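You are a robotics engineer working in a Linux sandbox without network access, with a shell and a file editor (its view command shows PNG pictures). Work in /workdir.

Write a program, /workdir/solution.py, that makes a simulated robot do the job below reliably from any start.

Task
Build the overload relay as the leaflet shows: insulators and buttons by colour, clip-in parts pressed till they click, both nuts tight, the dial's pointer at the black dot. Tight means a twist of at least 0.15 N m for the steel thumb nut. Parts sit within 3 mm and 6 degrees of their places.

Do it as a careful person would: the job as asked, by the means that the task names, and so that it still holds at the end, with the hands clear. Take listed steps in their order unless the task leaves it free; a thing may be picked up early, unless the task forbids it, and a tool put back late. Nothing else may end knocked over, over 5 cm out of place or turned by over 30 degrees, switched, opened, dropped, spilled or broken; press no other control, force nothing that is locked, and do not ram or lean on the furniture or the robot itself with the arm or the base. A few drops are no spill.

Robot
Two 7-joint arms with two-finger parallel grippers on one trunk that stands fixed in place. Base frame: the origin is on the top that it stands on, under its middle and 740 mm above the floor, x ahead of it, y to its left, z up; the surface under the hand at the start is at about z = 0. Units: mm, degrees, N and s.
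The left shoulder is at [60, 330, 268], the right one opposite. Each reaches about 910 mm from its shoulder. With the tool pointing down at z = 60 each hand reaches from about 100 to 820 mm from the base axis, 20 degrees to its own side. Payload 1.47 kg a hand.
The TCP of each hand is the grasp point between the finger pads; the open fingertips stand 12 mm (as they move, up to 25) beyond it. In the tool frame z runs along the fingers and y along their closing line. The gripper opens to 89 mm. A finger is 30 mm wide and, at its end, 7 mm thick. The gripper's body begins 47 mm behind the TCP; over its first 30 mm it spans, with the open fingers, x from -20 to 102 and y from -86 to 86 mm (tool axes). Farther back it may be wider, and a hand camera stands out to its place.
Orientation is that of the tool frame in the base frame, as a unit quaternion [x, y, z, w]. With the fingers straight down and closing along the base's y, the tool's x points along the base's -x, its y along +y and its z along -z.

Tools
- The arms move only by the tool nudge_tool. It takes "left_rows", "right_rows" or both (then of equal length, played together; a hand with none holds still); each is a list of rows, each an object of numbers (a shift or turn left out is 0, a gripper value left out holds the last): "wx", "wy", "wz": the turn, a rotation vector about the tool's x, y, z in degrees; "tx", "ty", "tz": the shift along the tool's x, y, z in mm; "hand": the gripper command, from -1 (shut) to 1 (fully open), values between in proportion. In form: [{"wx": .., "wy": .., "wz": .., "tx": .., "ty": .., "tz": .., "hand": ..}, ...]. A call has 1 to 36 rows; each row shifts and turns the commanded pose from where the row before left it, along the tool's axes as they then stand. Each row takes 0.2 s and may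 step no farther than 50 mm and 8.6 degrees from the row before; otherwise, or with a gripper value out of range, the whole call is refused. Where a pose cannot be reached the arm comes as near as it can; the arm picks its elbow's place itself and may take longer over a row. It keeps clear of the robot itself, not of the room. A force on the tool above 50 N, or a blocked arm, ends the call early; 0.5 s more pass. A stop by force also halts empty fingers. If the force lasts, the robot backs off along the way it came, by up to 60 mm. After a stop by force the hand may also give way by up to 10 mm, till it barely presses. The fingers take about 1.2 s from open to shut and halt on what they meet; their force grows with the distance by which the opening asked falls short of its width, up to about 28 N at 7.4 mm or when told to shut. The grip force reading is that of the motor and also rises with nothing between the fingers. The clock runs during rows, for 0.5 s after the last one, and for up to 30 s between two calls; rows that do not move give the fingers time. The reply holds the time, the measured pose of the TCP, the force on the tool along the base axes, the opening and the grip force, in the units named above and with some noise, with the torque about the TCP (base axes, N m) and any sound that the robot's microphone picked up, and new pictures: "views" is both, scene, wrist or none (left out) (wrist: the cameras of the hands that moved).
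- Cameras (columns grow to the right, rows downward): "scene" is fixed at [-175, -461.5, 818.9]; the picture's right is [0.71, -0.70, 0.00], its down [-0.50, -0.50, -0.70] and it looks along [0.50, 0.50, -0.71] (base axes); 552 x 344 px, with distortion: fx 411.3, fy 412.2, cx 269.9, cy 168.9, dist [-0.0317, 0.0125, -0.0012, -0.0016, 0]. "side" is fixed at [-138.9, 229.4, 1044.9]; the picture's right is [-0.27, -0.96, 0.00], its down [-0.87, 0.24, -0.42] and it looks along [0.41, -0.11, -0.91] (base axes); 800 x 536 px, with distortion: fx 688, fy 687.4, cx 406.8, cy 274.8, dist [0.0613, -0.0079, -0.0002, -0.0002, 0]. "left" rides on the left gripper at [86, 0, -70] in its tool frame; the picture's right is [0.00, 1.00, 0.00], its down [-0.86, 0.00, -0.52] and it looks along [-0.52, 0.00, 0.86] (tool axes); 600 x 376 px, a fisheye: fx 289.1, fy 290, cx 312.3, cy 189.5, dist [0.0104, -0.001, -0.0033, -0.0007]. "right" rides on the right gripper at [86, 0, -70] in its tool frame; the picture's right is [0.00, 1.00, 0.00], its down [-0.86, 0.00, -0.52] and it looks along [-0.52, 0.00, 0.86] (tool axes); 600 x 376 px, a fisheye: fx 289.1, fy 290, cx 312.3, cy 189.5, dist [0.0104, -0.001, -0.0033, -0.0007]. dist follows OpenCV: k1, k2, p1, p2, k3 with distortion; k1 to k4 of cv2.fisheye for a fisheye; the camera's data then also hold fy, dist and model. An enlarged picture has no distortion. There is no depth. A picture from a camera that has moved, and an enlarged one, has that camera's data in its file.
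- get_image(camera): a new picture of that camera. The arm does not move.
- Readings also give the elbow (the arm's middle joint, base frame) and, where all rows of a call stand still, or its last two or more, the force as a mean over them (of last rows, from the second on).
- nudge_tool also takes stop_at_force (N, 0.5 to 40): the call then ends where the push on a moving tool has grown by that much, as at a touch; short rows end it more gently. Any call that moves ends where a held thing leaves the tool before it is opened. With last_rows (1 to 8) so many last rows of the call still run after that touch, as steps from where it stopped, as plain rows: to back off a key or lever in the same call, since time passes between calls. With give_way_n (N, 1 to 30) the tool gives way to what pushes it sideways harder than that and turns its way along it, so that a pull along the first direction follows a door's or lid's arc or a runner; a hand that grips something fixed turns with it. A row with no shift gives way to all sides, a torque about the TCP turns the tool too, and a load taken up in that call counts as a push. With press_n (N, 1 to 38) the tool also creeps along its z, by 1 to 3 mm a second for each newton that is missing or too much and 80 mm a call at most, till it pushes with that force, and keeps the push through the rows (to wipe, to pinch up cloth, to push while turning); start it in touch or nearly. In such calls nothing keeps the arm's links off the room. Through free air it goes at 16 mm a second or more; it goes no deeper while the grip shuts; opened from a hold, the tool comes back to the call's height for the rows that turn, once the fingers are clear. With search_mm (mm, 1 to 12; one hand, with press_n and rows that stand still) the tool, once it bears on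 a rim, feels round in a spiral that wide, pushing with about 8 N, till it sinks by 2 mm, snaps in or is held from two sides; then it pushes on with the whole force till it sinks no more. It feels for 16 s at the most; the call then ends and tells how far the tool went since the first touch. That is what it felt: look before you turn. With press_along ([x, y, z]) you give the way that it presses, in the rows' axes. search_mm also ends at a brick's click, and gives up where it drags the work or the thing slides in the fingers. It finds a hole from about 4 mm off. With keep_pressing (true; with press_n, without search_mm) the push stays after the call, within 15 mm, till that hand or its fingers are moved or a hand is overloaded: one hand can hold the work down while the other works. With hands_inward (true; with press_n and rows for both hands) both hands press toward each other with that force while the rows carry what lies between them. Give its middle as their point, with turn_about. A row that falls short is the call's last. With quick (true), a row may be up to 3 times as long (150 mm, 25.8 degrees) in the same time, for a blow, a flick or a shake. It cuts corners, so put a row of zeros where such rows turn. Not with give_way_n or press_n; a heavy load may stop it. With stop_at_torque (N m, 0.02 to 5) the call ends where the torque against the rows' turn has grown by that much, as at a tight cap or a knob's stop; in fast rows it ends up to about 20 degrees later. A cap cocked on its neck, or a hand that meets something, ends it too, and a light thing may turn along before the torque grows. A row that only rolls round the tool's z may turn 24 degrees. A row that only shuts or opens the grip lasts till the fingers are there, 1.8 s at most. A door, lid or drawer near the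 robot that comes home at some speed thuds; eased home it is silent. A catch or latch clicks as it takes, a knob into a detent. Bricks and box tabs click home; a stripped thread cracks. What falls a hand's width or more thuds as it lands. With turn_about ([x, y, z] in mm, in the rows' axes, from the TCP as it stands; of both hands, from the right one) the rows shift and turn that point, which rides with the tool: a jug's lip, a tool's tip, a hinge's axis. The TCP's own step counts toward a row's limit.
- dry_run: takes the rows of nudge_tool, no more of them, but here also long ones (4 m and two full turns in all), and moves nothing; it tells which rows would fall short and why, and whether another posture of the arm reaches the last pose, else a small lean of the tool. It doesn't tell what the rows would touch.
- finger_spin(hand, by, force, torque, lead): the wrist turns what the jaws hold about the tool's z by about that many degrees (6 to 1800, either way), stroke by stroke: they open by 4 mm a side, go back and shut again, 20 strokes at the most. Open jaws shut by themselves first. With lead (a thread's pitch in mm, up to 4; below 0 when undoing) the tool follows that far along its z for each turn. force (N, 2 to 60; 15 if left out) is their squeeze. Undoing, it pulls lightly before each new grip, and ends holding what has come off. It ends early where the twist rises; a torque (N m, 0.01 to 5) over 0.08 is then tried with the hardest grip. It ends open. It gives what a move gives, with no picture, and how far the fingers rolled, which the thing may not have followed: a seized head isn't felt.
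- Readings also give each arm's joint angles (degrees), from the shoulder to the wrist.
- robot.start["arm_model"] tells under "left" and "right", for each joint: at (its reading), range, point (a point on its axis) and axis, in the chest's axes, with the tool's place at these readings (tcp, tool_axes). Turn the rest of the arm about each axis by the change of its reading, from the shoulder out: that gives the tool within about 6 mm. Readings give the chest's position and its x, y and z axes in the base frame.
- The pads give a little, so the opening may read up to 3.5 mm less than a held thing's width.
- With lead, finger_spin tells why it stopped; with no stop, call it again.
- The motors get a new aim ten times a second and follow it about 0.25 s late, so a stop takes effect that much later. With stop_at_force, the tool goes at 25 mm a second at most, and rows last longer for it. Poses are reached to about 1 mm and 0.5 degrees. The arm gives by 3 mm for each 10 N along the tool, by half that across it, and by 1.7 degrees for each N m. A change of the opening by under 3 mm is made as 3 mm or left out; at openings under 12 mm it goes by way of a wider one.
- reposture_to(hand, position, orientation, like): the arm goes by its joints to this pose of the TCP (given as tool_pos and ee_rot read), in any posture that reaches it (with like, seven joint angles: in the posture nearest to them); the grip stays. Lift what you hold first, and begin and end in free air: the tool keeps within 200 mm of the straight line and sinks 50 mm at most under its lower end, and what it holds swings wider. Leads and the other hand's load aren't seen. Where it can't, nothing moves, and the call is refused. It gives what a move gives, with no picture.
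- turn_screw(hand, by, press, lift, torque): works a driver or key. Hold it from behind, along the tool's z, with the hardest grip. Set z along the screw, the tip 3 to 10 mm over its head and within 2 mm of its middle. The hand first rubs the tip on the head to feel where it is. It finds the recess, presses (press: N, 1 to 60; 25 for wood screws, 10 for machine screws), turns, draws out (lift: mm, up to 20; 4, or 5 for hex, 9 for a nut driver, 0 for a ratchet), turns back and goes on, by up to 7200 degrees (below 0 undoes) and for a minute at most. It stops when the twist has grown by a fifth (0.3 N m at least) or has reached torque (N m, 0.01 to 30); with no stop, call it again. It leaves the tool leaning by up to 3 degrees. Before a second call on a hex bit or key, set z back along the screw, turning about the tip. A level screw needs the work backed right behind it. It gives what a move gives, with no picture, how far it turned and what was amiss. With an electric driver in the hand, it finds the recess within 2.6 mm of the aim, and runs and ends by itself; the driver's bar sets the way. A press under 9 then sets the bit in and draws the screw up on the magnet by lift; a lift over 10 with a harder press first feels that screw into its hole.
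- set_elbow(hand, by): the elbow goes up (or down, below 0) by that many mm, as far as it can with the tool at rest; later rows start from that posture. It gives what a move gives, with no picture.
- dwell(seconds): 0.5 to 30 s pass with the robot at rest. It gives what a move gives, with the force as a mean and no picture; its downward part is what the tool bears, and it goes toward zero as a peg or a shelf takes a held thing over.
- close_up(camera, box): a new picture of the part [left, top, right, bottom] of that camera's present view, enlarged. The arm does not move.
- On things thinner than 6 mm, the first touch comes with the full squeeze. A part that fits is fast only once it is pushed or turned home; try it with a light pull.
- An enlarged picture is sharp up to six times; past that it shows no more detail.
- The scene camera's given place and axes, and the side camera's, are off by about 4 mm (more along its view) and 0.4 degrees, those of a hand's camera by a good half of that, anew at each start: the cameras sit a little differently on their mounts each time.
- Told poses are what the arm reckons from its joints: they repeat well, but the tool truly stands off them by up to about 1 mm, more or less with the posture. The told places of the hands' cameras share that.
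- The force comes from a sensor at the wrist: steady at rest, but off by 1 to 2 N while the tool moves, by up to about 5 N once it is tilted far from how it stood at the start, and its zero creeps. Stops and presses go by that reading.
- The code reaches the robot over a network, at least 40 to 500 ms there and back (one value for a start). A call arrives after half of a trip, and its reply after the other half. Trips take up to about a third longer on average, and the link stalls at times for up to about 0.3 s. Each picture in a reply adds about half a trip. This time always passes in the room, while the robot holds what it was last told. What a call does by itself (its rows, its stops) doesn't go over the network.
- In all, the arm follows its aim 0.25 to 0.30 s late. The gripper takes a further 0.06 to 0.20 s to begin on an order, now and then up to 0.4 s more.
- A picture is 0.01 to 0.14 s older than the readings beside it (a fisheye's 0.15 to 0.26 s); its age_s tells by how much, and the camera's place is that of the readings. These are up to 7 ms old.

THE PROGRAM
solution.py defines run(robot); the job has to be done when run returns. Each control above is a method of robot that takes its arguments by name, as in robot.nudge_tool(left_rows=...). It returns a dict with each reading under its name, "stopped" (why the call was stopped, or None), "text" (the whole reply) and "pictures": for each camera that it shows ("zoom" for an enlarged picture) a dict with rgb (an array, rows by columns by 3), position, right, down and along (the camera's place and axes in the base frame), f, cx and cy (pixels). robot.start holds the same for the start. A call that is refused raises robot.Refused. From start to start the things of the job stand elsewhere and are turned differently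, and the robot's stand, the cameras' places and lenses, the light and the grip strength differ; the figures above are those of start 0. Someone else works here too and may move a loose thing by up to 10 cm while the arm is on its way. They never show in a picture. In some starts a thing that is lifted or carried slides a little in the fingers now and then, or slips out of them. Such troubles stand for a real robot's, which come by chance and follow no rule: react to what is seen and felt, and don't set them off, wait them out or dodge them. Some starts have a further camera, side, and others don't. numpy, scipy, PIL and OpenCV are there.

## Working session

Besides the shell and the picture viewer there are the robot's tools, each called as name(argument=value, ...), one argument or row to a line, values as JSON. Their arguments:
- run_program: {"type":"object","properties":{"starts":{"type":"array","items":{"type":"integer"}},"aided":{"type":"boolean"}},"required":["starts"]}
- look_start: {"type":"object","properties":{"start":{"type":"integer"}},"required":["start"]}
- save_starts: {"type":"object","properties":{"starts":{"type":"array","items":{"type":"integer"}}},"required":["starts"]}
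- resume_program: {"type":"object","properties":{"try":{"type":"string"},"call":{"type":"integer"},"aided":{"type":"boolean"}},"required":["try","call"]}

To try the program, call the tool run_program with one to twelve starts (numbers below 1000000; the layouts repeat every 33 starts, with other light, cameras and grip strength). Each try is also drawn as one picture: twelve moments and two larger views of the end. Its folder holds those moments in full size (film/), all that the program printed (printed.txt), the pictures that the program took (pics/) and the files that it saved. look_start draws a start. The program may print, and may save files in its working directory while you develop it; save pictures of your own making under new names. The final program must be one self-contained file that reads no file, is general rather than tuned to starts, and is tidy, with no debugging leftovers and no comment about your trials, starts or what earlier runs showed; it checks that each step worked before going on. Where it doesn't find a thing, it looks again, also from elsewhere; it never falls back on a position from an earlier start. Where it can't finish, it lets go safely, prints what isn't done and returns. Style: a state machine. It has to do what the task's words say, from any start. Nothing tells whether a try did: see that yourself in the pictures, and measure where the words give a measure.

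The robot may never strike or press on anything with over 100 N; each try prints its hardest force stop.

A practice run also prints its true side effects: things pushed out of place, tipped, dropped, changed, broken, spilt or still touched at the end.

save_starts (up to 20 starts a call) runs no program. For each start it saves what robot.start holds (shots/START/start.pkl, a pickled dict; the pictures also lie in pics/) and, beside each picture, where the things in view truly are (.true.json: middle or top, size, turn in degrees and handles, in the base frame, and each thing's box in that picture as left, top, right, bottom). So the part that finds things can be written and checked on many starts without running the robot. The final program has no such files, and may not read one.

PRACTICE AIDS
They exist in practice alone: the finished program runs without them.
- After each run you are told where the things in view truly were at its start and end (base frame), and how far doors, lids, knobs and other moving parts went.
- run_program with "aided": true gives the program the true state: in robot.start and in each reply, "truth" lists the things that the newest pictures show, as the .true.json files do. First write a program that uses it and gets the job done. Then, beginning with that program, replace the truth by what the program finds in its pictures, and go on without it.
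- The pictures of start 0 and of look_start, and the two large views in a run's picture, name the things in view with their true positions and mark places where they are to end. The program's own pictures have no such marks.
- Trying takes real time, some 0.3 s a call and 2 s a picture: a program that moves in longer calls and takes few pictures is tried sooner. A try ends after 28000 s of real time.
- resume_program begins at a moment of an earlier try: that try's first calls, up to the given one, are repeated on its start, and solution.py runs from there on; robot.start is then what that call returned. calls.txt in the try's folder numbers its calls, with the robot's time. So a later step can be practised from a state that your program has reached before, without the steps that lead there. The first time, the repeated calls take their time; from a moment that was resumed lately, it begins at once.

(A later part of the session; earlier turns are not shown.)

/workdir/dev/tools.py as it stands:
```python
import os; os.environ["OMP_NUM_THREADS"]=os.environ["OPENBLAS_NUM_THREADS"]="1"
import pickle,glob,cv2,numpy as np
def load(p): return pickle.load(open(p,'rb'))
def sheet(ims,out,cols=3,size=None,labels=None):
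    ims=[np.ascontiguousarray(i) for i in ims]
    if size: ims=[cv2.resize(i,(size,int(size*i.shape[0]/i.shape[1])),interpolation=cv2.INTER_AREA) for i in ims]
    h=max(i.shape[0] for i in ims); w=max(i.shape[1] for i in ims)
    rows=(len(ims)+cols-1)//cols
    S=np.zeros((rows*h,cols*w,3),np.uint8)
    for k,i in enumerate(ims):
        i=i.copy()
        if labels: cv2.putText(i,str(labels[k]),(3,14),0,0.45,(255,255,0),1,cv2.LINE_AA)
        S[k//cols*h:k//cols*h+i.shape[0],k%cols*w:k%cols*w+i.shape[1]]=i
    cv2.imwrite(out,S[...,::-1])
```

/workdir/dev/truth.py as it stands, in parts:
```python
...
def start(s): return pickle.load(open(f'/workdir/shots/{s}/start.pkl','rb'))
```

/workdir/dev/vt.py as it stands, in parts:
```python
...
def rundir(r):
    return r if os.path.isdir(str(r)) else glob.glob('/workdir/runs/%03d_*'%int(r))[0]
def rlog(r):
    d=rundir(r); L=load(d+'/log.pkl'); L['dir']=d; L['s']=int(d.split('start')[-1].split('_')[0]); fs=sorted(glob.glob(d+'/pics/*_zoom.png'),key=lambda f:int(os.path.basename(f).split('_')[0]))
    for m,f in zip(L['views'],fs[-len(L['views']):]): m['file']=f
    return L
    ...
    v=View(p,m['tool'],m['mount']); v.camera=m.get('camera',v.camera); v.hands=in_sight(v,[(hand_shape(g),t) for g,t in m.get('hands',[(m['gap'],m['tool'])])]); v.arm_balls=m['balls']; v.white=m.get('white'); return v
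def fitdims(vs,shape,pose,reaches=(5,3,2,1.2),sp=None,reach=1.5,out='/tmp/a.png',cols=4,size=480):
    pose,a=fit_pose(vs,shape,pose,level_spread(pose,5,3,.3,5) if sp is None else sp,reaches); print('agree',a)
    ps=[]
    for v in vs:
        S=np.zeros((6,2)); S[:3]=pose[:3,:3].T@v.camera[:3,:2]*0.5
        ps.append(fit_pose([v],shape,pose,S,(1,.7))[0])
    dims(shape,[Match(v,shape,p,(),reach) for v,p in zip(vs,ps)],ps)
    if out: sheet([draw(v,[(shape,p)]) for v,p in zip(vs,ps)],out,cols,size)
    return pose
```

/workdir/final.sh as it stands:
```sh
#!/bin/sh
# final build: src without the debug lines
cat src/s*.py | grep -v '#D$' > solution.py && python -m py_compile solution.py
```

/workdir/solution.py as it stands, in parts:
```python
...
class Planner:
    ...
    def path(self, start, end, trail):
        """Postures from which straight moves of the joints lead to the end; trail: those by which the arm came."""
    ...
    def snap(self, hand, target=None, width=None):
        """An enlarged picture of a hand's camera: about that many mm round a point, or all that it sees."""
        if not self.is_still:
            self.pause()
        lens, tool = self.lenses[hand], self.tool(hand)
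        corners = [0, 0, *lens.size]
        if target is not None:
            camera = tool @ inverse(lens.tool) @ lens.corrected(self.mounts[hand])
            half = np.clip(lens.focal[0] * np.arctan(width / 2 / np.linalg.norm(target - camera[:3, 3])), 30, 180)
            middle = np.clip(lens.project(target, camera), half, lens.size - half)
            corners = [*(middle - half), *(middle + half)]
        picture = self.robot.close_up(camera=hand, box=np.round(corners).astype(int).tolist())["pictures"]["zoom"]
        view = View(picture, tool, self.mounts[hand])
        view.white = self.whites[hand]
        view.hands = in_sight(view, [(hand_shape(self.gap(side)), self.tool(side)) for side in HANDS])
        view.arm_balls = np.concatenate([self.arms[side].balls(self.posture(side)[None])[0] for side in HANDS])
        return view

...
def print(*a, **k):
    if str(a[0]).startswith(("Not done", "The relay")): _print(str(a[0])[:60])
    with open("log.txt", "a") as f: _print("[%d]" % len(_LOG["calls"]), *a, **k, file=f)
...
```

```bash
cd /workdir; sh final.sh; cmp solution.py backup/final_049.py && echo restored; cd dev; cat > seq.py <<'EOF'
# python seq.py RUNDIR : compact call sequence ; python seq.py RUNDIR a b : sheet of close-ups in calls a..b
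from vt import *
import sys
d='/workdir/runs/'+sys.argv[1]; C=[l.split() for l in open(d+'/calls.txt')]
if len(sys.argv)==2 or sys.argv[2]=='s':
    s=''.join({'n':'n','d':'.','c':'C','r':'r'}[c[3][0]] for c in C); a,b=(int(x) for x in (sys.argv[3:5] or (0,len(s))))
    for i in range(a,b,100): print(i+1,' '.join(s[j:j+10] for j in range(i,i+100,10)))
else:
    fs=sorted(glob.glob(d+'/pics/*_zoom.png'),key=lambda f:int(os.path.basename(f).split('_')[0])); ims=[]
    for c,f in zip([c for c in C if c[3]=='close_up'],fs):
        if int(sys.argv[2])<=int(c[0])<=int(sys.argv[3]):
            im=cv2.imread(f)[...,::-1].copy(); cv2.putText(im,c[0],(5,70),0,2.4,(255,255,0),5); ims.append(im)
    sheet(ims,'/tmp/a.png',8,190)
EOF
python seq.py 049_start956923 s 400 900; python seq.py 049_start276778 | grep -n -E "r{4}"
```

```text
restored
401 rrn.Cn.Cnn nn.Crrrrrr r.Crrnn.CC CCnnnnnnnn nnnnnnnnnn .CCCCrrnr. Cn.Cnnn.Cr .Crrn.CCCC nnnnnnnnn. CCCCrrrn.C
501 n.Cnnn.Cr. nrn.CCCCCC CCCCCr.CCC CCCCCCCCCr rrr.Cr.Cr. Crrnrr.Cn. Cnnn.Cr.Cr rn.CCCCnnn nnnnn.CCCC rrnr.Cn.Cn
601 nn.nnrn.CC CCCCCCCCCr .Cr.Cr.Cnr .Cn.Cnnn.n nrn.CCCCCC CCrrrrn.Cr .Cr.Cnr.Cn .Cnnn.Crrr r.Cnrrr.Cn .Cnnnn.Crr
701 rrrr.Crrnn .CCCCnnnnn nnn.CCCCrr rrrnr.Cn.C nnn.Crrr.C rrnn.CCCCn nnnnn.CCCC rrrrrrn.Cn .Cnnn.Cr.n rrrn.CCCCC
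801 CCCCCr.Cr. Cr.Cnr.Cn. Cnnn.Crrr. Cnrrr.Cn.C nnnn.Crrrr rr.Crrnn.C CCCnnnnnn. CCCCrrrrnr .Cn.Cnnn.C rrrnnr.Crr
1:1 n.CCrr.Cr. Cr.Cr.Cr.C rrrr.Cr.Cr .Cr.Cr.CCC CCCCCCCr.C CCCCCCrnr. Cn.Cnnn.Cr .Crrn.CCCC nnnnnn.CCC Crrrn.Cn.C
2:101 nnn.Cr.Crn .CCCCnnnnn n.CCCCrrn. Cn.Cnnn.Cr rr.Cnrrr.C n.Cnnnn.Cr rrrrrr.Crn n.CCCCnnnn nnnn.CCCCr rn.Cn.Cnnn
3:201 .Crrrrr.Cn rrr.Cn.Cnn nn.Crrrrrr .Crrnn.CCC Cnnnnnnnn. CCCCrrnr.C n.Cnnn.Crr r.Crrrn.Cn .Cnnnn.Crr rrrr.Crnn.
4:301 CCCCnnnnnn nn.CCCCrrn .Cn.Cnnn.C rr.Crrn.CC CCnnnnnn.C CCCrrnr.Cn .Cnnn.Crrr r.Crrrn.Cn .Cnnnn.Crr rrrrrr.Crr
6:501 rrn.Cn.Cnn n.Crr.Crn. CCCCnnnnnn nnn.CCCCrr n.Cn.Cnnn. Cr.Crrn.CC CCnnnnnn.C CCCrrrrrrr n.Cn.C.nnr n.CCCCr.Cr
7:601 .Cr.Cnr.Cn .Cnnn.Crrn nr.Crrn.CC CCnnnnnn.C CCCrrrrrrr n.Cn.Cnnn. Crrrr.Crrn .CCCCnnnnn n.CCCCrrnr .Cn.Cnnn.C
8:701 rrrr.rrr.r rr.r.Cnnnn rrn.CCCCrr rn.Cr.Cr.C nr.Cn.Cnnn .Cr.Crrn.C CCCnnnnnn. CCCCrrrrrr .Cn.Cnnn.C rrrr.Crrn.
9:801 CCCCnnnnnn nnnnnnnnnn nnnnnnnnnn nnnnnnnnnn nnnnnnnnnn nnnnnnnnnn nnnnnn.CCC Crrrrrrn.C n.Cnnn.Crr .Cnnnnrnrr
12:1101 rrnn.CCCCn nnnnnnnnnn nnnnnnn.CC CCrrrr      
```

```bash
cd /workdir/dev; python seq.py 049_start956923 596 682; sed -n '596,606p;632,642p' ../runs/049_start956923/calls.txt | tr '\n' ';'; echo; sed -n '694,726p' ../runs/049_start276778/calls.txt | tr '\n' ';'
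```

```text
596 810.0 s close_up;597 813.3 s nudge_tool;598 814.4 s dwell;599 814.4 s close_up;600 817.5 s nudge_tool;601 819.7 s nudge_tool;602 822.1 s nudge_tool;603 824.2 s dwell;604 825.2 s nudge_tool;605 826.6 s nudge_tool;606 828.9 s reposture_to;632 866.0 s close_up;633 869.2 s nudge_tool;634 870.3 s dwell;635 870.3 s close_up;636 873.5 s nudge_tool;637 875.0 s nudge_tool;638 876.6 s nudge_tool;639 878.8 s dwell;640 879.9 s nudge_tool;641 881.3 s nudge_tool;642 883.3 s reposture_to;
694 1260.6 s dwell;695 1261.0 s close_up;696 1268.1 s nudge_tool;697 1269.8 s nudge_tool;698 1272.0 s nudge_tool;699 1273.4 s dwell;700 1273.9 s close_up;701 1276.1 s reposture_to;702 1279.2 s reposture_to;703 1281.0 s reposture_to;704 1282.8 s reposture_to;705 1285.2 s dwell;706 1287.2 s reposture_to;707 1289.0 s reposture_to;708 1290.7 s reposture_to;709 1293.2 s dwell;710 1295.1 s reposture_to;711 1296.9 s reposture_to;712 1298.7 s reposture_to;713 1301.1 s dwell;714 1303.4 s reposture_to;715 1304.8 s dwell;716 1305.2 s close_up;717 1306.9 s nudge_tool;718 1311.4 s nudge_tool;719 1313.0 s nudge_tool;720 1315.1 s nudge_tool;721 1316.8 s reposture_to;722 1318.8 s reposture_to;723 1320.8 s nudge_tool;724 1322.2 s dwell;725 1322.7 s close_up;726 1323.6 s close_up;
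```

View /tmp/a.png

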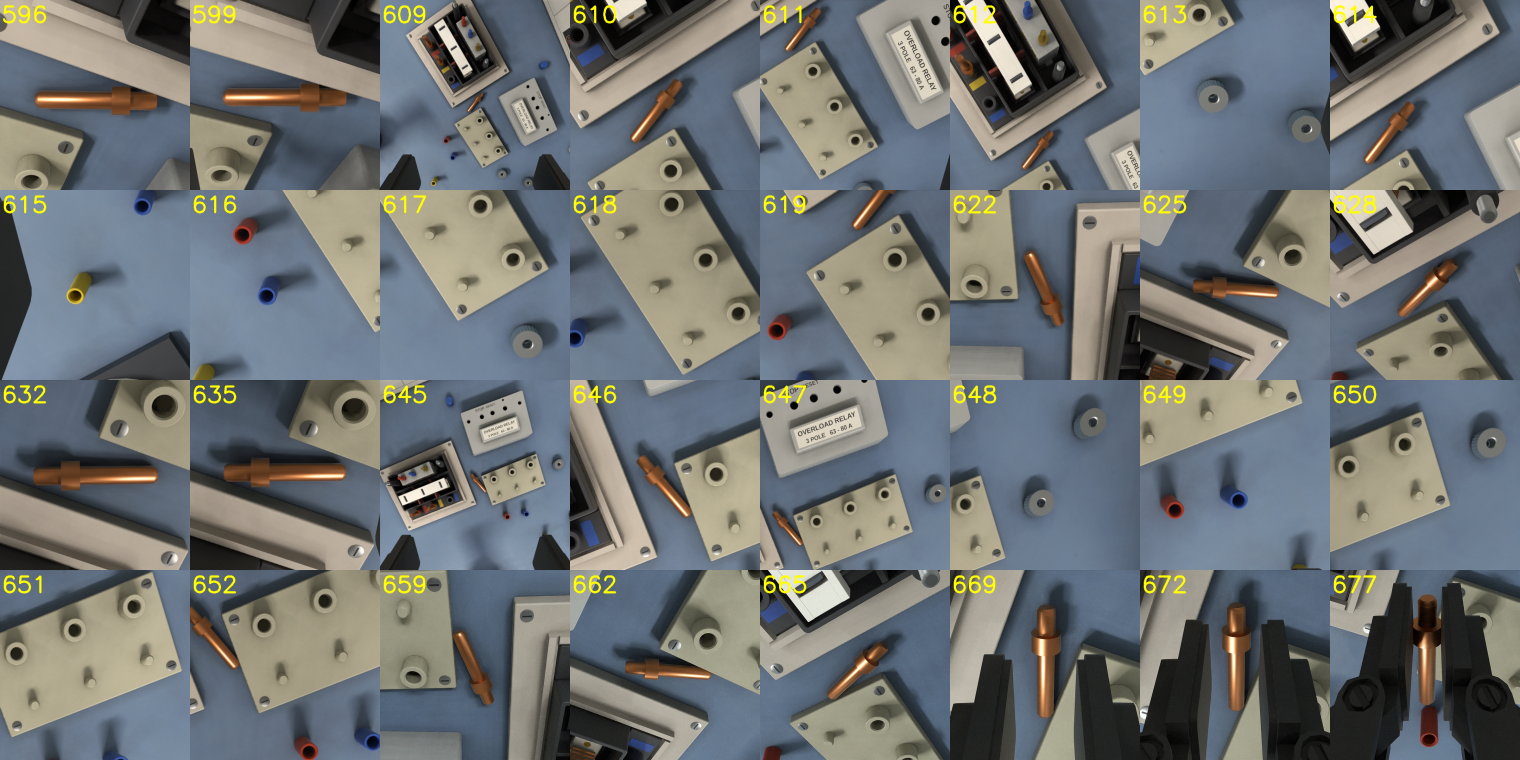

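```bash
cd /workdir; cat > solution.py <<'EOF'
def run(robot):
    print(robot.start["stopped"], robot.start["left_force"], robot.start["left_finger_gap"], robot.start["left_tool_pos"])
EOF
```

```text
(no output)
```

resume_program(
  try="049_start956923",
  call=602,
)

```text
start 956923: the program ran to its end; ended at 823 s after 0 calls; force stops 0; side effects: none; picture: runs/051_start956923/film.png
truly, at the start (base frame, mm): red insulator middle [193.0, -114.0, 4.0], turned -37.0 degrees; yellow insulator middle [106.0, -193.0, 4.0], turned 20.0 degrees; blue insulator middle [184.0, -158.0, 4.0], turned 118.0 degrees; red phase barrier middle [394.0, 354.0, 17.0], turned -88.0 degrees; red phase barrier middle [395.0, 310.0, 17.0], turned -88.0 degrees; white trip bar middle [534.0, 322.0, -4.0], turned 162.0 degrees; grey relay cover middle [393.0, -154.0, 12.0], turned -91.0 degrees; bimetal heater middle [102.0, 140.0, 1.0], turned -48.0 degrees; copper pin middle [287.0, -112.0, 27.0], turned -88.0 degrees; bimetal heater middle [146.0, 10.0, 1.0], turned 15.0 degrees; copper pin middle [288.0, -156.0, 27.0], turned -88.0 degrees; bimetal heater middle [417.0, 179.0, 1.0], turned 138.0 degrees; copper pin middle [289.0, -200.0, 27.0], turned -88.0 degrees; grey contact block middle [467.0, 1.0, 4.0], turned -108.0 degrees; steel thumb nut middle [268.0, -265.0, -1.0], turned 86.0 degrees; steel thumb nut middle [316.0, -321.0, -1.0], turned 21.0 degrees
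truly, at the end (base frame, mm): red insulator middle [193.0, -114.0, 4.0], turned -37.0 degrees; yellow insulator middle [106.0, -193.0, 4.0], turned 20.0 degrees; blue insulator middle [184.0, -158.0, 4.0], turned 118.0 degrees; red phase barrier middle [314.0, 59.0, 24.0], turned -88.0 degrees; red phase barrier middle [315.0, 19.0, 24.0], turned -88.0 degrees; white trip bar middle [315.0, 39.0, 46.0], turned -88.0 degrees; grey relay cover middle [395.0, -154.0, 12.0], turned -93.0 degrees; bimetal heater middle [314.0, 39.0, 29.0], turned -88.0 degrees; copper pin middle [276.0, 78.0, 34.0], turned 62.0 degrees; bimetal heater middle [313.0, 79.0, 29.0], turned 92.0 degrees; copper pin middle [355.0, -78.0, -2.0], turned 129.0 degrees; bimetal heater middle [315.0, -1.0, 29.0], turned -88.0 degrees; copper pin middle [277.0, 38.0, 34.0], turned 125.0 degrees; grey contact block middle [354.0, 39.0, 37.0], turned -88.0 degrees; steel thumb nut middle [268.0, -265.0, -1.0], turned 86.0 degrees; steel thumb nut middle [316.0, -321.0, -1.0], turned 21.0 degrees
None [0.5, 0.1, 0.4] 17.6 [148.9, 520.5, 355.9]
```

```bash
cd /workdir; sh final.sh; cmp solution.py backup/final_049.py && echo restored
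```

```text
restored
```

run_program(
  starts=[364345,414295,642489,132617,819012,809294,153626,83844,805668,691017,188203],
)

```text
start 364345: the program ran to its end; ended at 2115 s after 1192 calls; force stops 0; side effects: none; picture: runs/052_start364345/film.png
truly, at the start (base frame, mm): red insulator middle [99.0, -97.0, 5.0], turned 81.0 degrees; yellow insulator middle [99.0, -224.0, 5.0], turned 151.0 degrees; blue insulator middle [158.0, -198.0, 5.0], turned 117.0 degrees; red phase barrier middle [434.0, 295.0, 18.0], turned -96.0 degrees; red phase barrier middle [429.0, 251.0, 18.0], turned -96.0 degrees; white trip bar middle [158.0, 90.0, -3.0], turned -147.0 degrees; grey relay cover middle [342.0, -261.0, 13.0], turned 82.0 degrees; bimetal heater middle [534.0, 156.0, 2.0], turned -115.0 degrees; copper pin middle [263.0, -152.0, 28.0], turned -96.0 degrees; bimetal heater middle [234.0, 185.0, 2.0], turned -155.0 degrees; copper pin middle [258.0, -196.0, 28.0], turned -96.0 degrees; bimetal heater middle [582.0, 296.0, 2.0], turned 115.0 degrees; copper pin middle [253.0, -240.0, 28.0], turned -96.0 degrees; grey contact block middle [391.0, 130.0, 5.0], turned -118.0 degrees; steel thumb nut middle [217.0, -356.0, 0.0], turned -100.0 degrees; steel thumb nut middle [313.0, -371.0, 0.0], turned 41.0 degrees
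truly, at the end (base frame, mm): red insulator middle [279.0, 39.0, 40.0], turned -121.0 degrees; yellow insulator middle [275.0, -1.0, 40.0], turned -122.0 degrees; blue insulator middle [270.0, -41.0, 40.0], turned -56.0 degrees; red phase barrier middle [313.0, 15.0, 25.0], turned -97.0 degrees; red phase barrier middle [308.0, -26.0, 25.0], turned -97.0 degrees; white trip bar middle [311.0, -5.0, 47.0], turned 83.0 degrees; grey relay cover middle [329.0, -8.0, 49.0], turned -97.0 degrees; bimetal heater middle [311.0, -6.0, 30.0], turned -97.0 degrees; copper pin middle [279.0, 38.0, 35.0], turned 21.0 degrees; bimetal heater middle [306.0, -45.0, 30.0], turned -97.0 degrees; copper pin middle [275.0, -1.0, 35.0], turned 112.0 degrees; bimetal heater middle [315.0, 34.0, 30.0], turned 83.0 degrees; copper pin middle [270.0, -41.0, 35.0], turned 37.0 degrees; grey contact block middle [351.0, -12.0, 38.0], turned -97.0 degrees; steel thumb nut middle [357.0, 45.0, 65.0], turned 138.0 degrees; steel thumb nut middle [345.0, -65.0, 65.0], turned -46.0 degrees
The relay is built.

start 414295: the program ran to its end; ended at 1633 s after 1090 calls; force stops 0; side effects: none; picture: runs/052_start414295/film.png
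truly, at the start (base frame, mm): red insulator middle [410.0, 74.0, 9.0], turned -146.0 degrees; yellow insulator middle [254.0, -142.0, 17.0], turned 43.0 degrees; blue insulator middle [317.0, -35.0, 9.0], turned -125.0 degrees; red phase barrier middle [366.0, 438.0, 22.0], turned -86.0 degrees; red phase barrier middle [369.0, 395.0, 22.0], turned -86.0 degrees; white trip bar middle [72.0, 190.0, 1.0], turned -159.0 degrees; grey relay cover middle [394.0, -66.0, 16.0], turned -88.0 degrees; bimetal heater middle [424.0, 393.0, 6.0], turned -123.0 degrees; copper pin middle [282.0, -32.0, 32.0], turned -86.0 degrees; bimetal heater middle [315.0, 328.0, 6.0], turned 89.0 degrees; copper pin middle [285.0, -76.0, 32.0], turned -86.0 degrees; bimetal heater middle [190.0, 379.0, 6.0], turned -96.0 degrees; copper pin middle [289.0, -120.0, 32.0], turned -86.0 degrees; grey contact block middle [121.0, 100.0, 9.0], turned 156.0 degrees; steel thumb nut middle [91.0, -177.0, 3.0], turned -70.0 degrees; steel thumb nut middle [285.0, -252.0, 3.0], turned 4.0 degrees
truly, at the end (base frame, mm): red insulator middle [262.0, 158.0, 44.0], turned 25.0 degrees; yellow insulator middle [265.0, 118.0, 44.0], turned 89.0 degrees; blue insulator middle [268.0, 78.0, 44.0], turned -54.0 degrees; red phase barrier middle [300.0, 141.0, 29.0], turned -86.0 degrees; red phase barrier middle [303.0, 101.0, 29.0], turned -86.0 degrees; white trip bar middle [302.0, 121.0, 51.0], turned 94.0 degrees; grey relay cover middle [320.0, 122.0, 52.0], turned -85.0 degrees; bimetal heater middle [304.0, 81.0, 34.0], turned -85.0 degrees; copper pin middle [262.0, 158.0, 39.0], turned 18.0 degrees; bimetal heater middle [301.0, 121.0, 34.0], turned 94.0 degrees; copper pin middle [265.0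, 118.0, 39.0], turned 108.0 degrees; bimetal heater middle [298.0, 161.0, 34.0], turned -85.0 degrees; copper pin middle [268.0, 78.0, 39.0], turned -141.0 degrees; grey contact block middle [342.0, 122.0, 42.0], turned -86.0 degrees; steel thumb nut middle [346.0, 69.0, 68.0], turned 89.0 degrees; steel thumb nut middle [337.0, 179.0, 68.0], turned 116.0 degrees
The relay is built.

start 642489: the program ran to its end; ended at 1830 s after 1227 calls; force stops 0; side effects: none; picture: runs/052_start642489/film.png
truly, at the start (base frame, mm): red insulator middle [236.0, -72.0, 13.0], turned 155.0 degrees; yellow insulator middle [264.0, -157.0, -1.0], turned 4.0 degrees; blue insulator middle [256.0, 32.0, 15.0], turned -112.0 degrees; red phase barrier middle [427.0, 421.0, 18.0], turned -95.0 degrees; red phase barrier middle [423.0, 377.0, 18.0], turned -95.0 degrees; white trip bar middle [534.0, 479.0, -3.0], turned -66.0 degrees; grey relay cover middle [358.0, -106.0, 12.0], turned 76.0 degrees; bimetal heater middle [321.0, 226.0, 2.0], turned -53.0 degrees; copper pin middle [268.0, -30.0, 28.0], turned -95.0 degrees; bimetal heater middle [150.0, 98.0, 2.0], turned 96.0 degrees; copper pin middle [264.0, -74.0, 28.0], turned -95.0 degrees; bimetal heater middle [173.0, 183.0, 2.0], turned 178.0 degrees; copper pin middle [261.0, -118.0, 28.0], turned -95.0 degrees; grey contact block middle [49.0, 201.0, 5.0], turned 62.0 degrees; steel thumb nut middle [207.0, -229.0, -1.0], turned 52.0 degrees; steel thumb nut middle [171.0, -282.0, -1.0], turned 110.0 degrees
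truly, at the end (base frame, mm): red insulator middle [278.0, 161.0, 40.0], turned 167.0 degrees; yellow insulator middle [275.0, 121.0, 40.0], turned -41.0 degrees; blue insulator middle [272.0, 81.0, 40.0], turned -157.0 degrees; red phase barrier middle [313.0, 137.0, 25.0], turned 85.0 degrees; red phase barrier middle [310.0, 98.0, 25.0], turned 85.0 degrees; white trip bar middle [311.0, 117.0, 47.0], turned 85.0 degrees; grey relay cover middle [330.0, 116.0, 48.0], turned -95.0 degrees; bimetal heater middle [315.0, 158.0, 30.0], turned -95.0 degrees; copper pin middle [279.0, 161.0, 35.0], turned 161.0 degrees; bimetal heater middle [312.0, 118.0, 30.0], turned -95.0 degrees; copper pin middle [275.0, 121.0, 35.0], turned -49.0 degrees; bimetal heater middle [308.0, 78.0, 30.0], turned -95.0 degrees; copper pin middle [272.0, 81.0, 35.0], turned -64.0 degrees; grey contact block middle [352.0, 112.0, 37.0], turned -95.0 degrees; steel thumb nut middle [357.0, 169.0, 64.0], turned 108.0 degrees; steel thumb nut middle [347.0, 60.0, 64.0], turned 50.0 degrees
The relay is built.

start 132617: the program ran to its end; ended at 2090 s after 1192 calls; force stops 0; side effects: none; picture: runs/052_start132617/film.png
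truly, at the start (base frame, mm): red insulator middle [440.0, -312.0, 12.0], turned 39.0 degrees; yellow insulator middle [331.0, -406.0, 12.0], turned 108.0 degrees; blue insulator middle [454.0, -145.0, 12.0], turned 10.0 degrees; red phase barrier middle [129.0, 157.0, 25.0], turned -49.0 degrees; red phase barrier middle [157.0, 124.0, 25.0], turned -49.0 degrees; white trip bar middle [-64.0, -68.0, 4.0], turned -45.0 degrees; grey relay cover middle [491.0, -252.0, 19.0], turned -50.0 degrees; bimetal heater middle [416.0, -75.0, 9.0], turned 146.0 degrees; copper pin middle [338.0, -273.0, 35.0], turned -49.0 degrees; bimetal heater middle [156.0, 29.0, 9.0], turned 106.0 degrees; copper pin middle [367.0, -306.0, 35.0], turned -49.0 degrees; bimetal heater middle [68.0, 54.0, 9.0], turned -58.0 degrees; copper pin middle [396.0, -340.0, 35.0], turned -49.0 degrees; grey contact block middle [85.0, -139.0, 12.0], turned 175.0 degrees; steel thumb nut middle [455.0, -356.0, 6.0], turned -48.0 degrees; steel thumb nut middle [364.0, -510.0, 6.0], turned 42.0 degrees
truly, at the end (base frame, mm): red insulator middle [210.0, -131.0, 47.0], turned -176.0 degrees; yellow insulator middle [236.0, -162.0, 47.0], turned -59.0 degrees; blue insulator middle [262.0, -192.0, 47.0], turned 130.0 degrees; red phase barrier middle [251.0, -122.0, 32.0], turned 130.0 degrees; red phase barrier middle [278.0, -153.0, 32.0], turned 130.0 degrees; white trip bar middle [264.0, -137.0, 54.0], turned 130.0 degrees; grey relay cover middle [278.0, -125.0, 55.0], turned -50.0 degrees; bimetal heater middle [238.0, -107.0, 37.0], turned 130.0 degrees; copper pin middle [211.0, -131.0, 42.0], turned -64.0 degrees; bimetal heater middle [290.0, -168.0, 37.0], turned 130.0 degrees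; copper pin middle [236.0, -161.0, 42.0], turned 144.0 degrees; bimetal heater middle [264.0, -138.0, 37.0], turned 130.0 degrees; copper pin middle [262.0, -192.0, 42.0], turned 130.0 degrees; grey contact block middle [296.0, -113.0, 44.0], turned -50.0 degrees; steel thumb nut middle [260.0, -70.0, 71.0], turned 107.0 degrees; steel thumb nut middle [331.0, -154.0, 71.0], turned -119.0 degrees
PICK: the contact block is not where it was
The relay is built.

start 819012: the program ran to its end; ended at 1725 s after 1108 calls; force stops 0; side effects: none; picture: runs/052_start819012/film.png
truly, at the start (base frame, mm): red insulator middle [252.0, -293.0, 17.0], turned -103.0 degrees; yellow insulator middle [341.0, -292.0, 9.0], turned -88.0 degrees; blue insulator middle [351.0, -168.0, 9.0], turned -1.0 degrees; red phase barrier middle [343.0, 262.0, 22.0], turned -83.0 degrees; red phase barrier middle [348.0, 218.0, 22.0], turned -83.0 degrees; white trip bar middle [218.0, 115.0, 1.0], turned 105.0 degrees; grey relay cover middle [388.0, -502.0, 17.0], turned 107.0 degrees; bimetal heater middle [395.0, 59.0, 6.0], turned 27.0 degrees; copper pin middle [277.0, -212.0, 32.0], turned -83.0 degrees; bimetal heater middle [134.0, -60.0, 6.0], turned -45.0 degrees; copper pin middle [282.0, -256.0, 32.0], turned -83.0 degrees; bimetal heater middle [143.0, 80.0, 6.0], turned -149.0 degrees; copper pin middle [287.0, -300.0, 32.0], turned -83.0 degrees; grey contact block middle [156.0, -146.0, 9.0], turned 63.0 degrees; steel thumb nut middle [190.0, -354.0, 3.0], turned -65.0 degrees; steel thumb nut middle [284.0, -400.0, 3.0], turned 160.0 degrees
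truly, at the end (base frame, mm): red insulator middle [250.0, -23.0, 44.0], turned 90.0 degrees; yellow insulator middle [254.0, -63.0, 44.0], turned 41.0 degrees; blue insulator middle [259.0, -103.0, 44.0], turned 116.0 degrees; red phase barrier middle [288.0, -39.0, 29.0], turned -83.0 degrees; red phase barrier middle [293.0, -79.0, 29.0], turned 97.0 degrees; white trip bar middle [291.0, -59.0, 51.0], turned 96.0 degrees; grey relay cover middle [309.0, -57.0, 52.0], turned -83.0 degrees; bimetal heater middle [286.0, -19.0, 34.0], turned -83.0 degrees; copper pin middle [250.0, -23.0, 39.0], turned 127.0 degrees; bimetal heater middle [291.0, -59.0, 34.0], turned -83.0 degrees; copper pin middle [254.0, -63.0, 39.0], turned -129.0 degrees; bimetal heater middle [295.0, -98.0, 34.0], turned -83.0 degrees; copper pin middle [259.0, -102.0, 39.0], turned -157.0 degrees; grey contact block middle [331.0, -56.0, 42.0], turned -83.0 degrees; steel thumb nut middle [337.0, -108.0, 68.0], turned -143.0 degrees; steel thumb nut middle [324.0, 1.0, 68.0], turned -41.0 degrees
The relay is built.

start 809294: the program ran to its end; ended at 2137 s after 1185 calls; force stops 0; side effects: none; picture: runs/052_start809294/film.png
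truly, at the start (base frame, mm): red insulator middle [151.0, -250.0, 11.0], turned -121.0 degrees; yellow insulator middle [491.0, -302.0, 11.0], turned -69.0 degrees; blue insulator middle [425.0, -209.0, 11.0], turned -106.0 degrees; red phase barrier middle [404.0, 221.0, 24.0], turned -87.0 degrees; red phase barrier middle [407.0, 177.0, 24.0], turned -87.0 degrees; white trip bar middle [210.0, 80.0, 3.0], turned 135.0 degrees; grey relay cover middle [179.0, -480.0, 18.0], turned 40.0 degrees; bimetal heater middle [155.0, -111.0, 8.0], turned -130.0 degrees; copper pin middle [310.0, -248.0, 34.0], turned -87.0 degrees; bimetal heater middle [323.0, 205.0, 8.0], turned 100.0 degrees; copper pin middle [313.0, -292.0, 34.0], turned -87.0 degrees; bimetal heater middle [285.0, 82.0, 8.0], turned 170.0 degrees; copper pin middle [315.0, -336.0, 34.0], turned -87.0 degrees; grey contact block middle [431.0, 64.0, 11.0], turned 165.0 degrees; steel thumb nut middle [400.0, -387.0, 5.0], turned -50.0 degrees; steel thumb nut middle [431.0, -446.0, 5.0], turned -93.0 degrees
truly, at the end (base frame, mm): red insulator middle [294.0, -58.0, 46.0], turned 106.0 degrees; yellow insulator middle [296.0, -98.0, 46.0], turned 161.0 degrees; blue insulator middle [299.0, -138.0, 46.0], turned -41.0 degrees; red phase barrier middle [332.0, -76.0, 31.0], turned -87.0 degrees; red phase barrier middle [334.0, -115.0, 31.0], turned 93.0 degrees; white trip bar middle [332.0, -95.0, 53.0], turned 93.0 degrees; grey relay cover middle [352.0, -95.0, 54.0], turned -87.0 degrees; bimetal heater middle [335.0, -136.0, 36.0], turned 93.0 degrees; copper pin middle [294.0, -58.0, 41.0], turned 7.0 degrees; bimetal heater middle [331.0, -56.0, 36.0], turned -87.0 degrees; copper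 pin middle [296.0, -98.0, 41.0], turned 155.0 degrees; bimetal heater middle [333.0, -96.0, 36.0], turned -87.0 degrees; copper pin middle [298.0, -138.0, 41.0], turned -132.0 degrees; grey contact block middle [373.0, -95.0, 44.0], turned -87.0 degrees; steel thumb nut middle [370.0, -38.0, 70.0], turned 136.0 degrees; steel thumb nut middle [376.0, -148.0, 70.0], turned 19.0 degrees
PICK: the right hand was stopped on its way
The relay is built.

start 153626: the program ran to its end; ended at 1805 s after 1174 calls; force stops 0; side effects: none; picture: runs/052_start153626/film.png
truly, at the start (base frame, mm): red insulator middle [176.0, -182.0, 12.0], turned -79.0 degrees; yellow insulator middle [46.0, -188.0, 4.0], turned 105.0 degrees; blue insulator middle [123.0, -91.0, 4.0], turned -32.0 degrees; red phase barrier middle [345.0, 286.0, 17.0], turned -93.0 degrees; red phase barrier middle [343.0, 242.0, 17.0], turned -93.0 degrees; white trip bar middle [429.0, 399.0, -4.0], turned -30.0 degrees; grey relay cover middle [318.0, -210.0, 12.0], turned 85.0 degrees; bimetal heater middle [355.0, -96.0, 1.0], turned -117.0 degrees; copper pin middle [204.0, -172.0, 27.0], turned -93.0 degrees; bimetal heater middle [54.0, 104.0, 1.0], turned 135.0 degrees; copper pin middle [202.0, -216.0, 27.0], turned -93.0 degrees; bimetal heater middle [115.0, 89.0, 1.0], turned -27.0 degrees; copper pin middle [200.0, -260.0, 27.0], turned -93.0 degrees; grey contact block middle [37.0, 205.0, 4.0], turned -157.0 degrees; steel thumb nut middle [224.0, -390.0, -2.0], turned -135.0 degrees; steel thumb nut middle [277.0, -444.0, -2.0], turned -5.0 degrees
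truly, at the end (base frame, mm): red insulator middle [208.0, 20.0, 39.0], turned 175.0 degrees; yellow insulator middle [206.0, -20.0, 39.0], turned -122.0 degrees; blue insulator middle [204.0, -60.0, 39.0], turned -170.0 degrees; red phase barrier middle [244.0, -2.0, 24.0], turned -93.0 degrees; red phase barrier middle [241.0, -42.0, 24.0], turned -93.0 degrees; white trip bar middle [242.0, -23.0, 46.0], turned 87.0 degrees; grey relay cover middle [261.0, -23.0, 48.0], turned -92.0 degrees; bimetal heater middle [242.0, -22.0, 29.0], turned 87.0 degrees; copper pin middle [208.0, 20.0, 34.0], turned 148.0 degrees; bimetal heater middle [244.0, 18.0, 29.0], turned 87.0 degrees; copper pin middle [206.0, -20.0, 34.0], turned -167.0 degrees; bimetal heater middle [240.0, -62.0, 29.0], turned 87.0 degrees; copper pin middle [204.0, -60.0, 34.0], turned -106.0 degrees; grey contact block middle [283.0, -26.0, 37.0], turned -93.0 degrees; steel thumb nut middle [285.0, 31.0, 63.0], turned 103.0 degrees; steel thumb nut middle [280.0, -79.0, 63.0], turned 133.0 degrees
The relay is built.

start 83844: the program ran to its end; ended at 2043 s after 1238 calls; force stops 0; side effects: none; picture: runs/052_start83844/film.png
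truly, at the start (base frame, mm): red insulator middle [191.0, -246.0, -1.0], turned 81.0 degrees; yellow insulator middle [420.0, -362.0, 5.0], turned 169.0 degrees; blue insulator middle [169.0, -257.0, 5.0], turned 27.0 degrees; red phase barrier middle [420.0, 226.0, 18.0], turned -94.0 degrees; red phase barrier middle [417.0, 182.0, 18.0], turned -94.0 degrees; white trip bar middle [254.0, 67.0, -3.0], turned -1.0 degrees; grey relay cover middle [137.0, -61.0, 12.0], turned 120.0 degrees; bimetal heater middle [372.0, 74.0, 2.0], turned -65.0 degrees; copper pin middle [265.0, -227.0, 28.0], turned -94.0 degrees; bimetal heater middle [424.0, -25.0, 2.0], turned 146.0 degrees; copper pin middle [262.0, -271.0, 28.0], turned -94.0 degrees; bimetal heater middle [311.0, 268.0, 2.0], turned -16.0 degrees; copper pin middle [259.0, -315.0, 28.0], turned -94.0 degrees; grey contact block middle [167.0, 195.0, 5.0], turned 169.0 degrees; steel thumb nut middle [162.0, -373.0, -1.0], turned -170.0 degrees; steel thumb nut middle [239.0, -517.0, -1.0], turned 14.0 degrees
truly, at the end (base frame, mm): red insulator middle [275.0, -36.0, 40.0], turned -5.0 degrees; yellow insulator middle [272.0, -76.0, 40.0], turned 119.0 degrees; blue insulator middle [269.0, -116.0, 40.0], turned 160.0 degrees; red phase barrier middle [310.0, -59.0, 25.0], turned 85.0 degrees; red phase barrier middle [307.0, -99.0, 25.0], turned 85.0 degrees; white trip bar middle [308.0, -78.0, 47.0], turned 85.0 degrees; grey relay cover middle [326.0, -80.0, 48.0], turned -94.0 degrees; bimetal heater middle [311.0, -39.0, 30.0], turned -94.0 degrees; copper pin middle [275.0, -36.0, 35.0], turned 56.0 degrees; bimetal heater middle [305.0, -119.0, 30.0], turned 85.0 degrees; copper pin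 middle [272.0, -76.0, 35.0], turned 70.0 degrees; bimetal heater middle [308.0, -79.0, 30.0], turned -95.0 degrees; copper pin middle [268.0, -116.0, 35.0], turned 85.0 degrees; grey contact block middle [348.0, -84.0, 38.0], turned -95.0 degrees; steel thumb nut middle [353.0, -27.0, 64.0], turned -76.0 degrees; steel thumb nut middle [344.0, -137.0, 64.0], turned 148.0 degrees
PICK: the heater is not where it was
INSERT: the cover does not go in
The relay is built.

start 805668: the program ran to its end; ended at 2477 s after 1359 calls; force stops 0; side effects: none; picture: runs/052_start805668/film.png
truly, at the start (base frame, mm): red insulator middle [30.0, -205.0, 10.0], turned 47.0 degrees; yellow insulator middle [92.0, -224.0, 10.0], turned 7.0 degrees; blue insulator middle [211.0, -275.0, 4.0], turned 83.0 degrees; red phase barrier middle [359.0, 251.0, 23.0], turned -85.0 degrees; red phase barrier middle [363.0, 207.0, 23.0], turned -85.0 degrees; white trip bar middle [162.0, 157.0, 2.0], turned -83.0 degrees; grey relay cover middle [403.0, -230.0, 18.0], turned -118.0 degrees; bimetal heater middle [395.0, -53.0, 7.0], turned -177.0 degrees; copper pin middle [279.0, -221.0, 33.0], turned -85.0 degrees; bimetal heater middle [218.0, 195.0, 7.0], turned -127.0 degrees; copper pin middle [283.0, -265.0, 33.0], turned -85.0 degrees; bimetal heater middle [341.0, 80.0, 7.0], turned 111.0 degrees; copper pin middle [287.0, -309.0, 33.0], turned -85.0 degrees; grey contact block middle [457.0, 169.0, 10.0], turned 177.0 degrees; steel thumb nut middle [52.0, -255.0, 4.0], turned -22.0 degrees; steel thumb nut middle [350.0, -341.0, 4.0], turned -165.0 degrees
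truly, at the end (base frame, mm): red insulator middle [258.0, -31.0, 45.0], turned -84.0 degrees; yellow insulator middle [262.0, -71.0, 45.0], turned -166.0 degrees; blue insulator middle [265.0, -110.0, 45.0], turned -121.0 degrees; red phase barrier middle [297.0, -48.0, 30.0], turned 95.0 degrees; red phase barrier middle [300.0, -88.0, 30.0], turned 95.0 degrees; white trip bar middle [298.0, -68.0, 52.0], turned -85.0 degrees; grey relay cover middle [316.0, -66.0, 54.0], turned -85.0 degrees; bimetal heater middle [294.0, -28.0, 35.0], turned -86.0 degrees; copper pin middle [258.0, -31.0, 40.0], turned -83.0 degrees; bimetal heater middle [298.0, -68.0, 35.0], turned -85.0 degrees; copper pin middle [261.0, -71.0, 40.0], turned -115.0 degrees; bimetal heater middle [301.0, -108.0, 35.0], turned -85.0 degrees; copper pin middle [264.0, -111.0, 40.0], turned -54.0 degrees; grey contact block middle [338.0, -66.0, 43.0], turned -85.0 degrees; steel thumb nut middle [342.0, -119.0, 69.0], turned 131.0 degrees; steel thumb nut middle [334.0, -10.0, 69.0], turned 122.0 degrees
PICK: the yellow insulator is not where it was
PICK: the left hand was stopped on its way
SET_DOWN: the left hand was stopped on its way
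The relay is built.

start 691017: the program ran to its end; ended at 1991 s after 1249 calls; force stops 0; side effects: none; picture: runs/052_start691017/film.png
truly, at the start (base frame, mm): red insulator middle [155.0, -210.0, 2.0], turned -41.0 degrees; yellow insulator middle [165.0, -255.0, -4.0], turned -92.0 degrees; blue insulator middle [132.0, -129.0, 2.0], turned -100.0 degrees; red phase barrier middle [386.0, 297.0, 15.0], turned -92.0 degrees; red phase barrier middle [385.0, 253.0, 15.0], turned -92.0 degrees; white trip bar middle [121.0, 75.0, -6.0], turned 150.0 degrees; grey relay cover middle [367.0, -252.0, 10.0], turned 88.0 degrees; bimetal heater middle [195.0, -89.0, -1.0], turned 15.0 degrees; copper pin middle [247.0, -160.0, 25.0], turned -92.0 degrees; bimetal heater middle [421.0, 389.0, -1.0], turned -107.0 degrees; copper pin middle [245.0, -204.0, 25.0], turned -92.0 degrees; bimetal heater middle [171.0, 188.0, -1.0], turned 86.0 degrees; copper pin middle [243.0, -248.0, 25.0], turned -92.0 degrees; grey contact block middle [425.0, -78.0, 2.0], turned -99.0 degrees; steel thumb nut middle [278.0, -362.0, -4.0], turned -178.0 degrees; steel thumb nut middle [167.0, -369.0, -4.0], turned 40.0 degrees
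truly, at the end (base frame, mm): red insulator middle [250.0, 31.0, 37.0], turned 122.0 degrees; yellow insulator middle [248.0, -9.0, 37.0], turned -19.0 degrees; blue insulator middle [246.0, -49.0, 37.0], turned 134.0 degrees; red phase barrier middle [286.0, 9.0, 22.0], turned 87.0 degrees; red phase barrier middle [284.0, -31.0, 22.0], turned -93.0 degrees; white trip bar middle [284.0, -10.0, 44.0], turned 87.0 degrees; grey relay cover middle [303.0, -12.0, 46.0], turned -93.0 degrees; bimetal heater middle [283.0, -51.0, 27.0], turned 87.0 degrees; copper pin middle [250.0, 31.0, 32.0], turned 12.0 degrees; bimetal heater middle [286.0, 29.0, 27.0], turned -93.0 degrees; copper pin middle [248.0, -9.0, 32.0], turned 13.0 degrees; bimetal heater middle [285.0, -11.0, 27.0], turned -93.0 degrees; copper pin middle [246.0, -49.0, 32.0], turned 133.0 degrees; grey contact block middle [325.0, -15.0, 35.0], turned -93.0 degrees; steel thumb nut middle [322.0, -68.0, 61.0], turned 15.0 degrees; steel thumb nut middle [328.0, 42.0, 61.0], turned -115.0 degrees
The relay is built.

start 188203: the program ran to its end; ended at 2288 s after 1294 calls; force stops 0; side effects: none; picture: runs/052_start188203/film.png
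truly, at the start (base frame, mm): red insulator middle [18.0, -141.0, 3.0], turned -115.0 degrees; yellow insulator middle [59.0, -230.0, 3.0], turned -127.0 degrees; blue insulator middle [118.0, -37.0, 3.0], turned 99.0 degrees; red phase barrier middle [344.0, 307.0, 16.0], turned -96.0 degrees; red phase barrier middle [340.0, 263.0, 16.0], turned -96.0 degrees; white trip bar middle [482.0, 231.0, -5.0], turned 89.0 degrees; grey relay cover middle [272.0, -195.0, 10.0], turned -99.0 degrees; bimetal heater middle [98.0, 12.0, 0.0], turned 81.0 degrees; copper pin middle [179.0, -142.0, 26.0], turned -96.0 degrees; bimetal heater middle [358.0, 114.0, 0.0], turned 31.0 degrees; copper pin middle [175.0, -186.0, 26.0], turned -96.0 degrees; bimetal heater middle [322.0, -28.0, 0.0], turned -34.0 degrees; copper pin middle [171.0, -230.0, 26.0], turned -96.0 degrees; grey contact block middle [236.0, 173.0, 3.0], turned -82.0 degrees; steel thumb nut middle [188.0, -361.0, -3.0], turned 7.0 degrees; steel thumb nut middle [153.0, -475.0, -3.0], turned 71.0 degrees
truly, at the end (base frame, mm): red insulator middle [193.0, 48.0, 38.0], turned -119.0 degrees; yellow insulator middle [189.0, 9.0, 38.0], turned 118.0 degrees; blue insulator middle [185.0, -31.0, 38.0], turned 50.0 degrees; red phase barrier middle [228.0, 24.0, 23.0], turned -96.0 degrees; red phase barrier middle [223.0, -15.0, 23.0], turned -96.0 degrees; white trip bar middle [226.0, 4.0, 45.0], turned 84.0 degrees; grey relay cover middle [244.0, 3.0, 46.0], turned -96.0 degrees; bimetal heater middle [221.0, -35.0, 28.0], turned -96.0 degrees; copper pin middle [193.0, 48.0, 33.0], turned 73.0 degrees; bimetal heater middle [225.0, 5.0, 28.0], turned -96.0 degrees; copper pin middle [189.0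, 9.0, 33.0], turned 55.0 degrees; bimetal heater middle [230.0, 45.0, 28.0], turned 84.0 degrees; copper pin middle [185.0, -31.0, 33.0], turned 173.0 degrees; grey contact block middle [266.0, -1.0, 36.0], turned -96.0 degrees; steel thumb nut middle [271.0, 55.0, 62.0], turned 41.0 degrees; steel thumb nut middle [260.0, -54.0, 62.0], turned -140.0 degrees
PICK: the left hand met something on its way
The relay is built.
```

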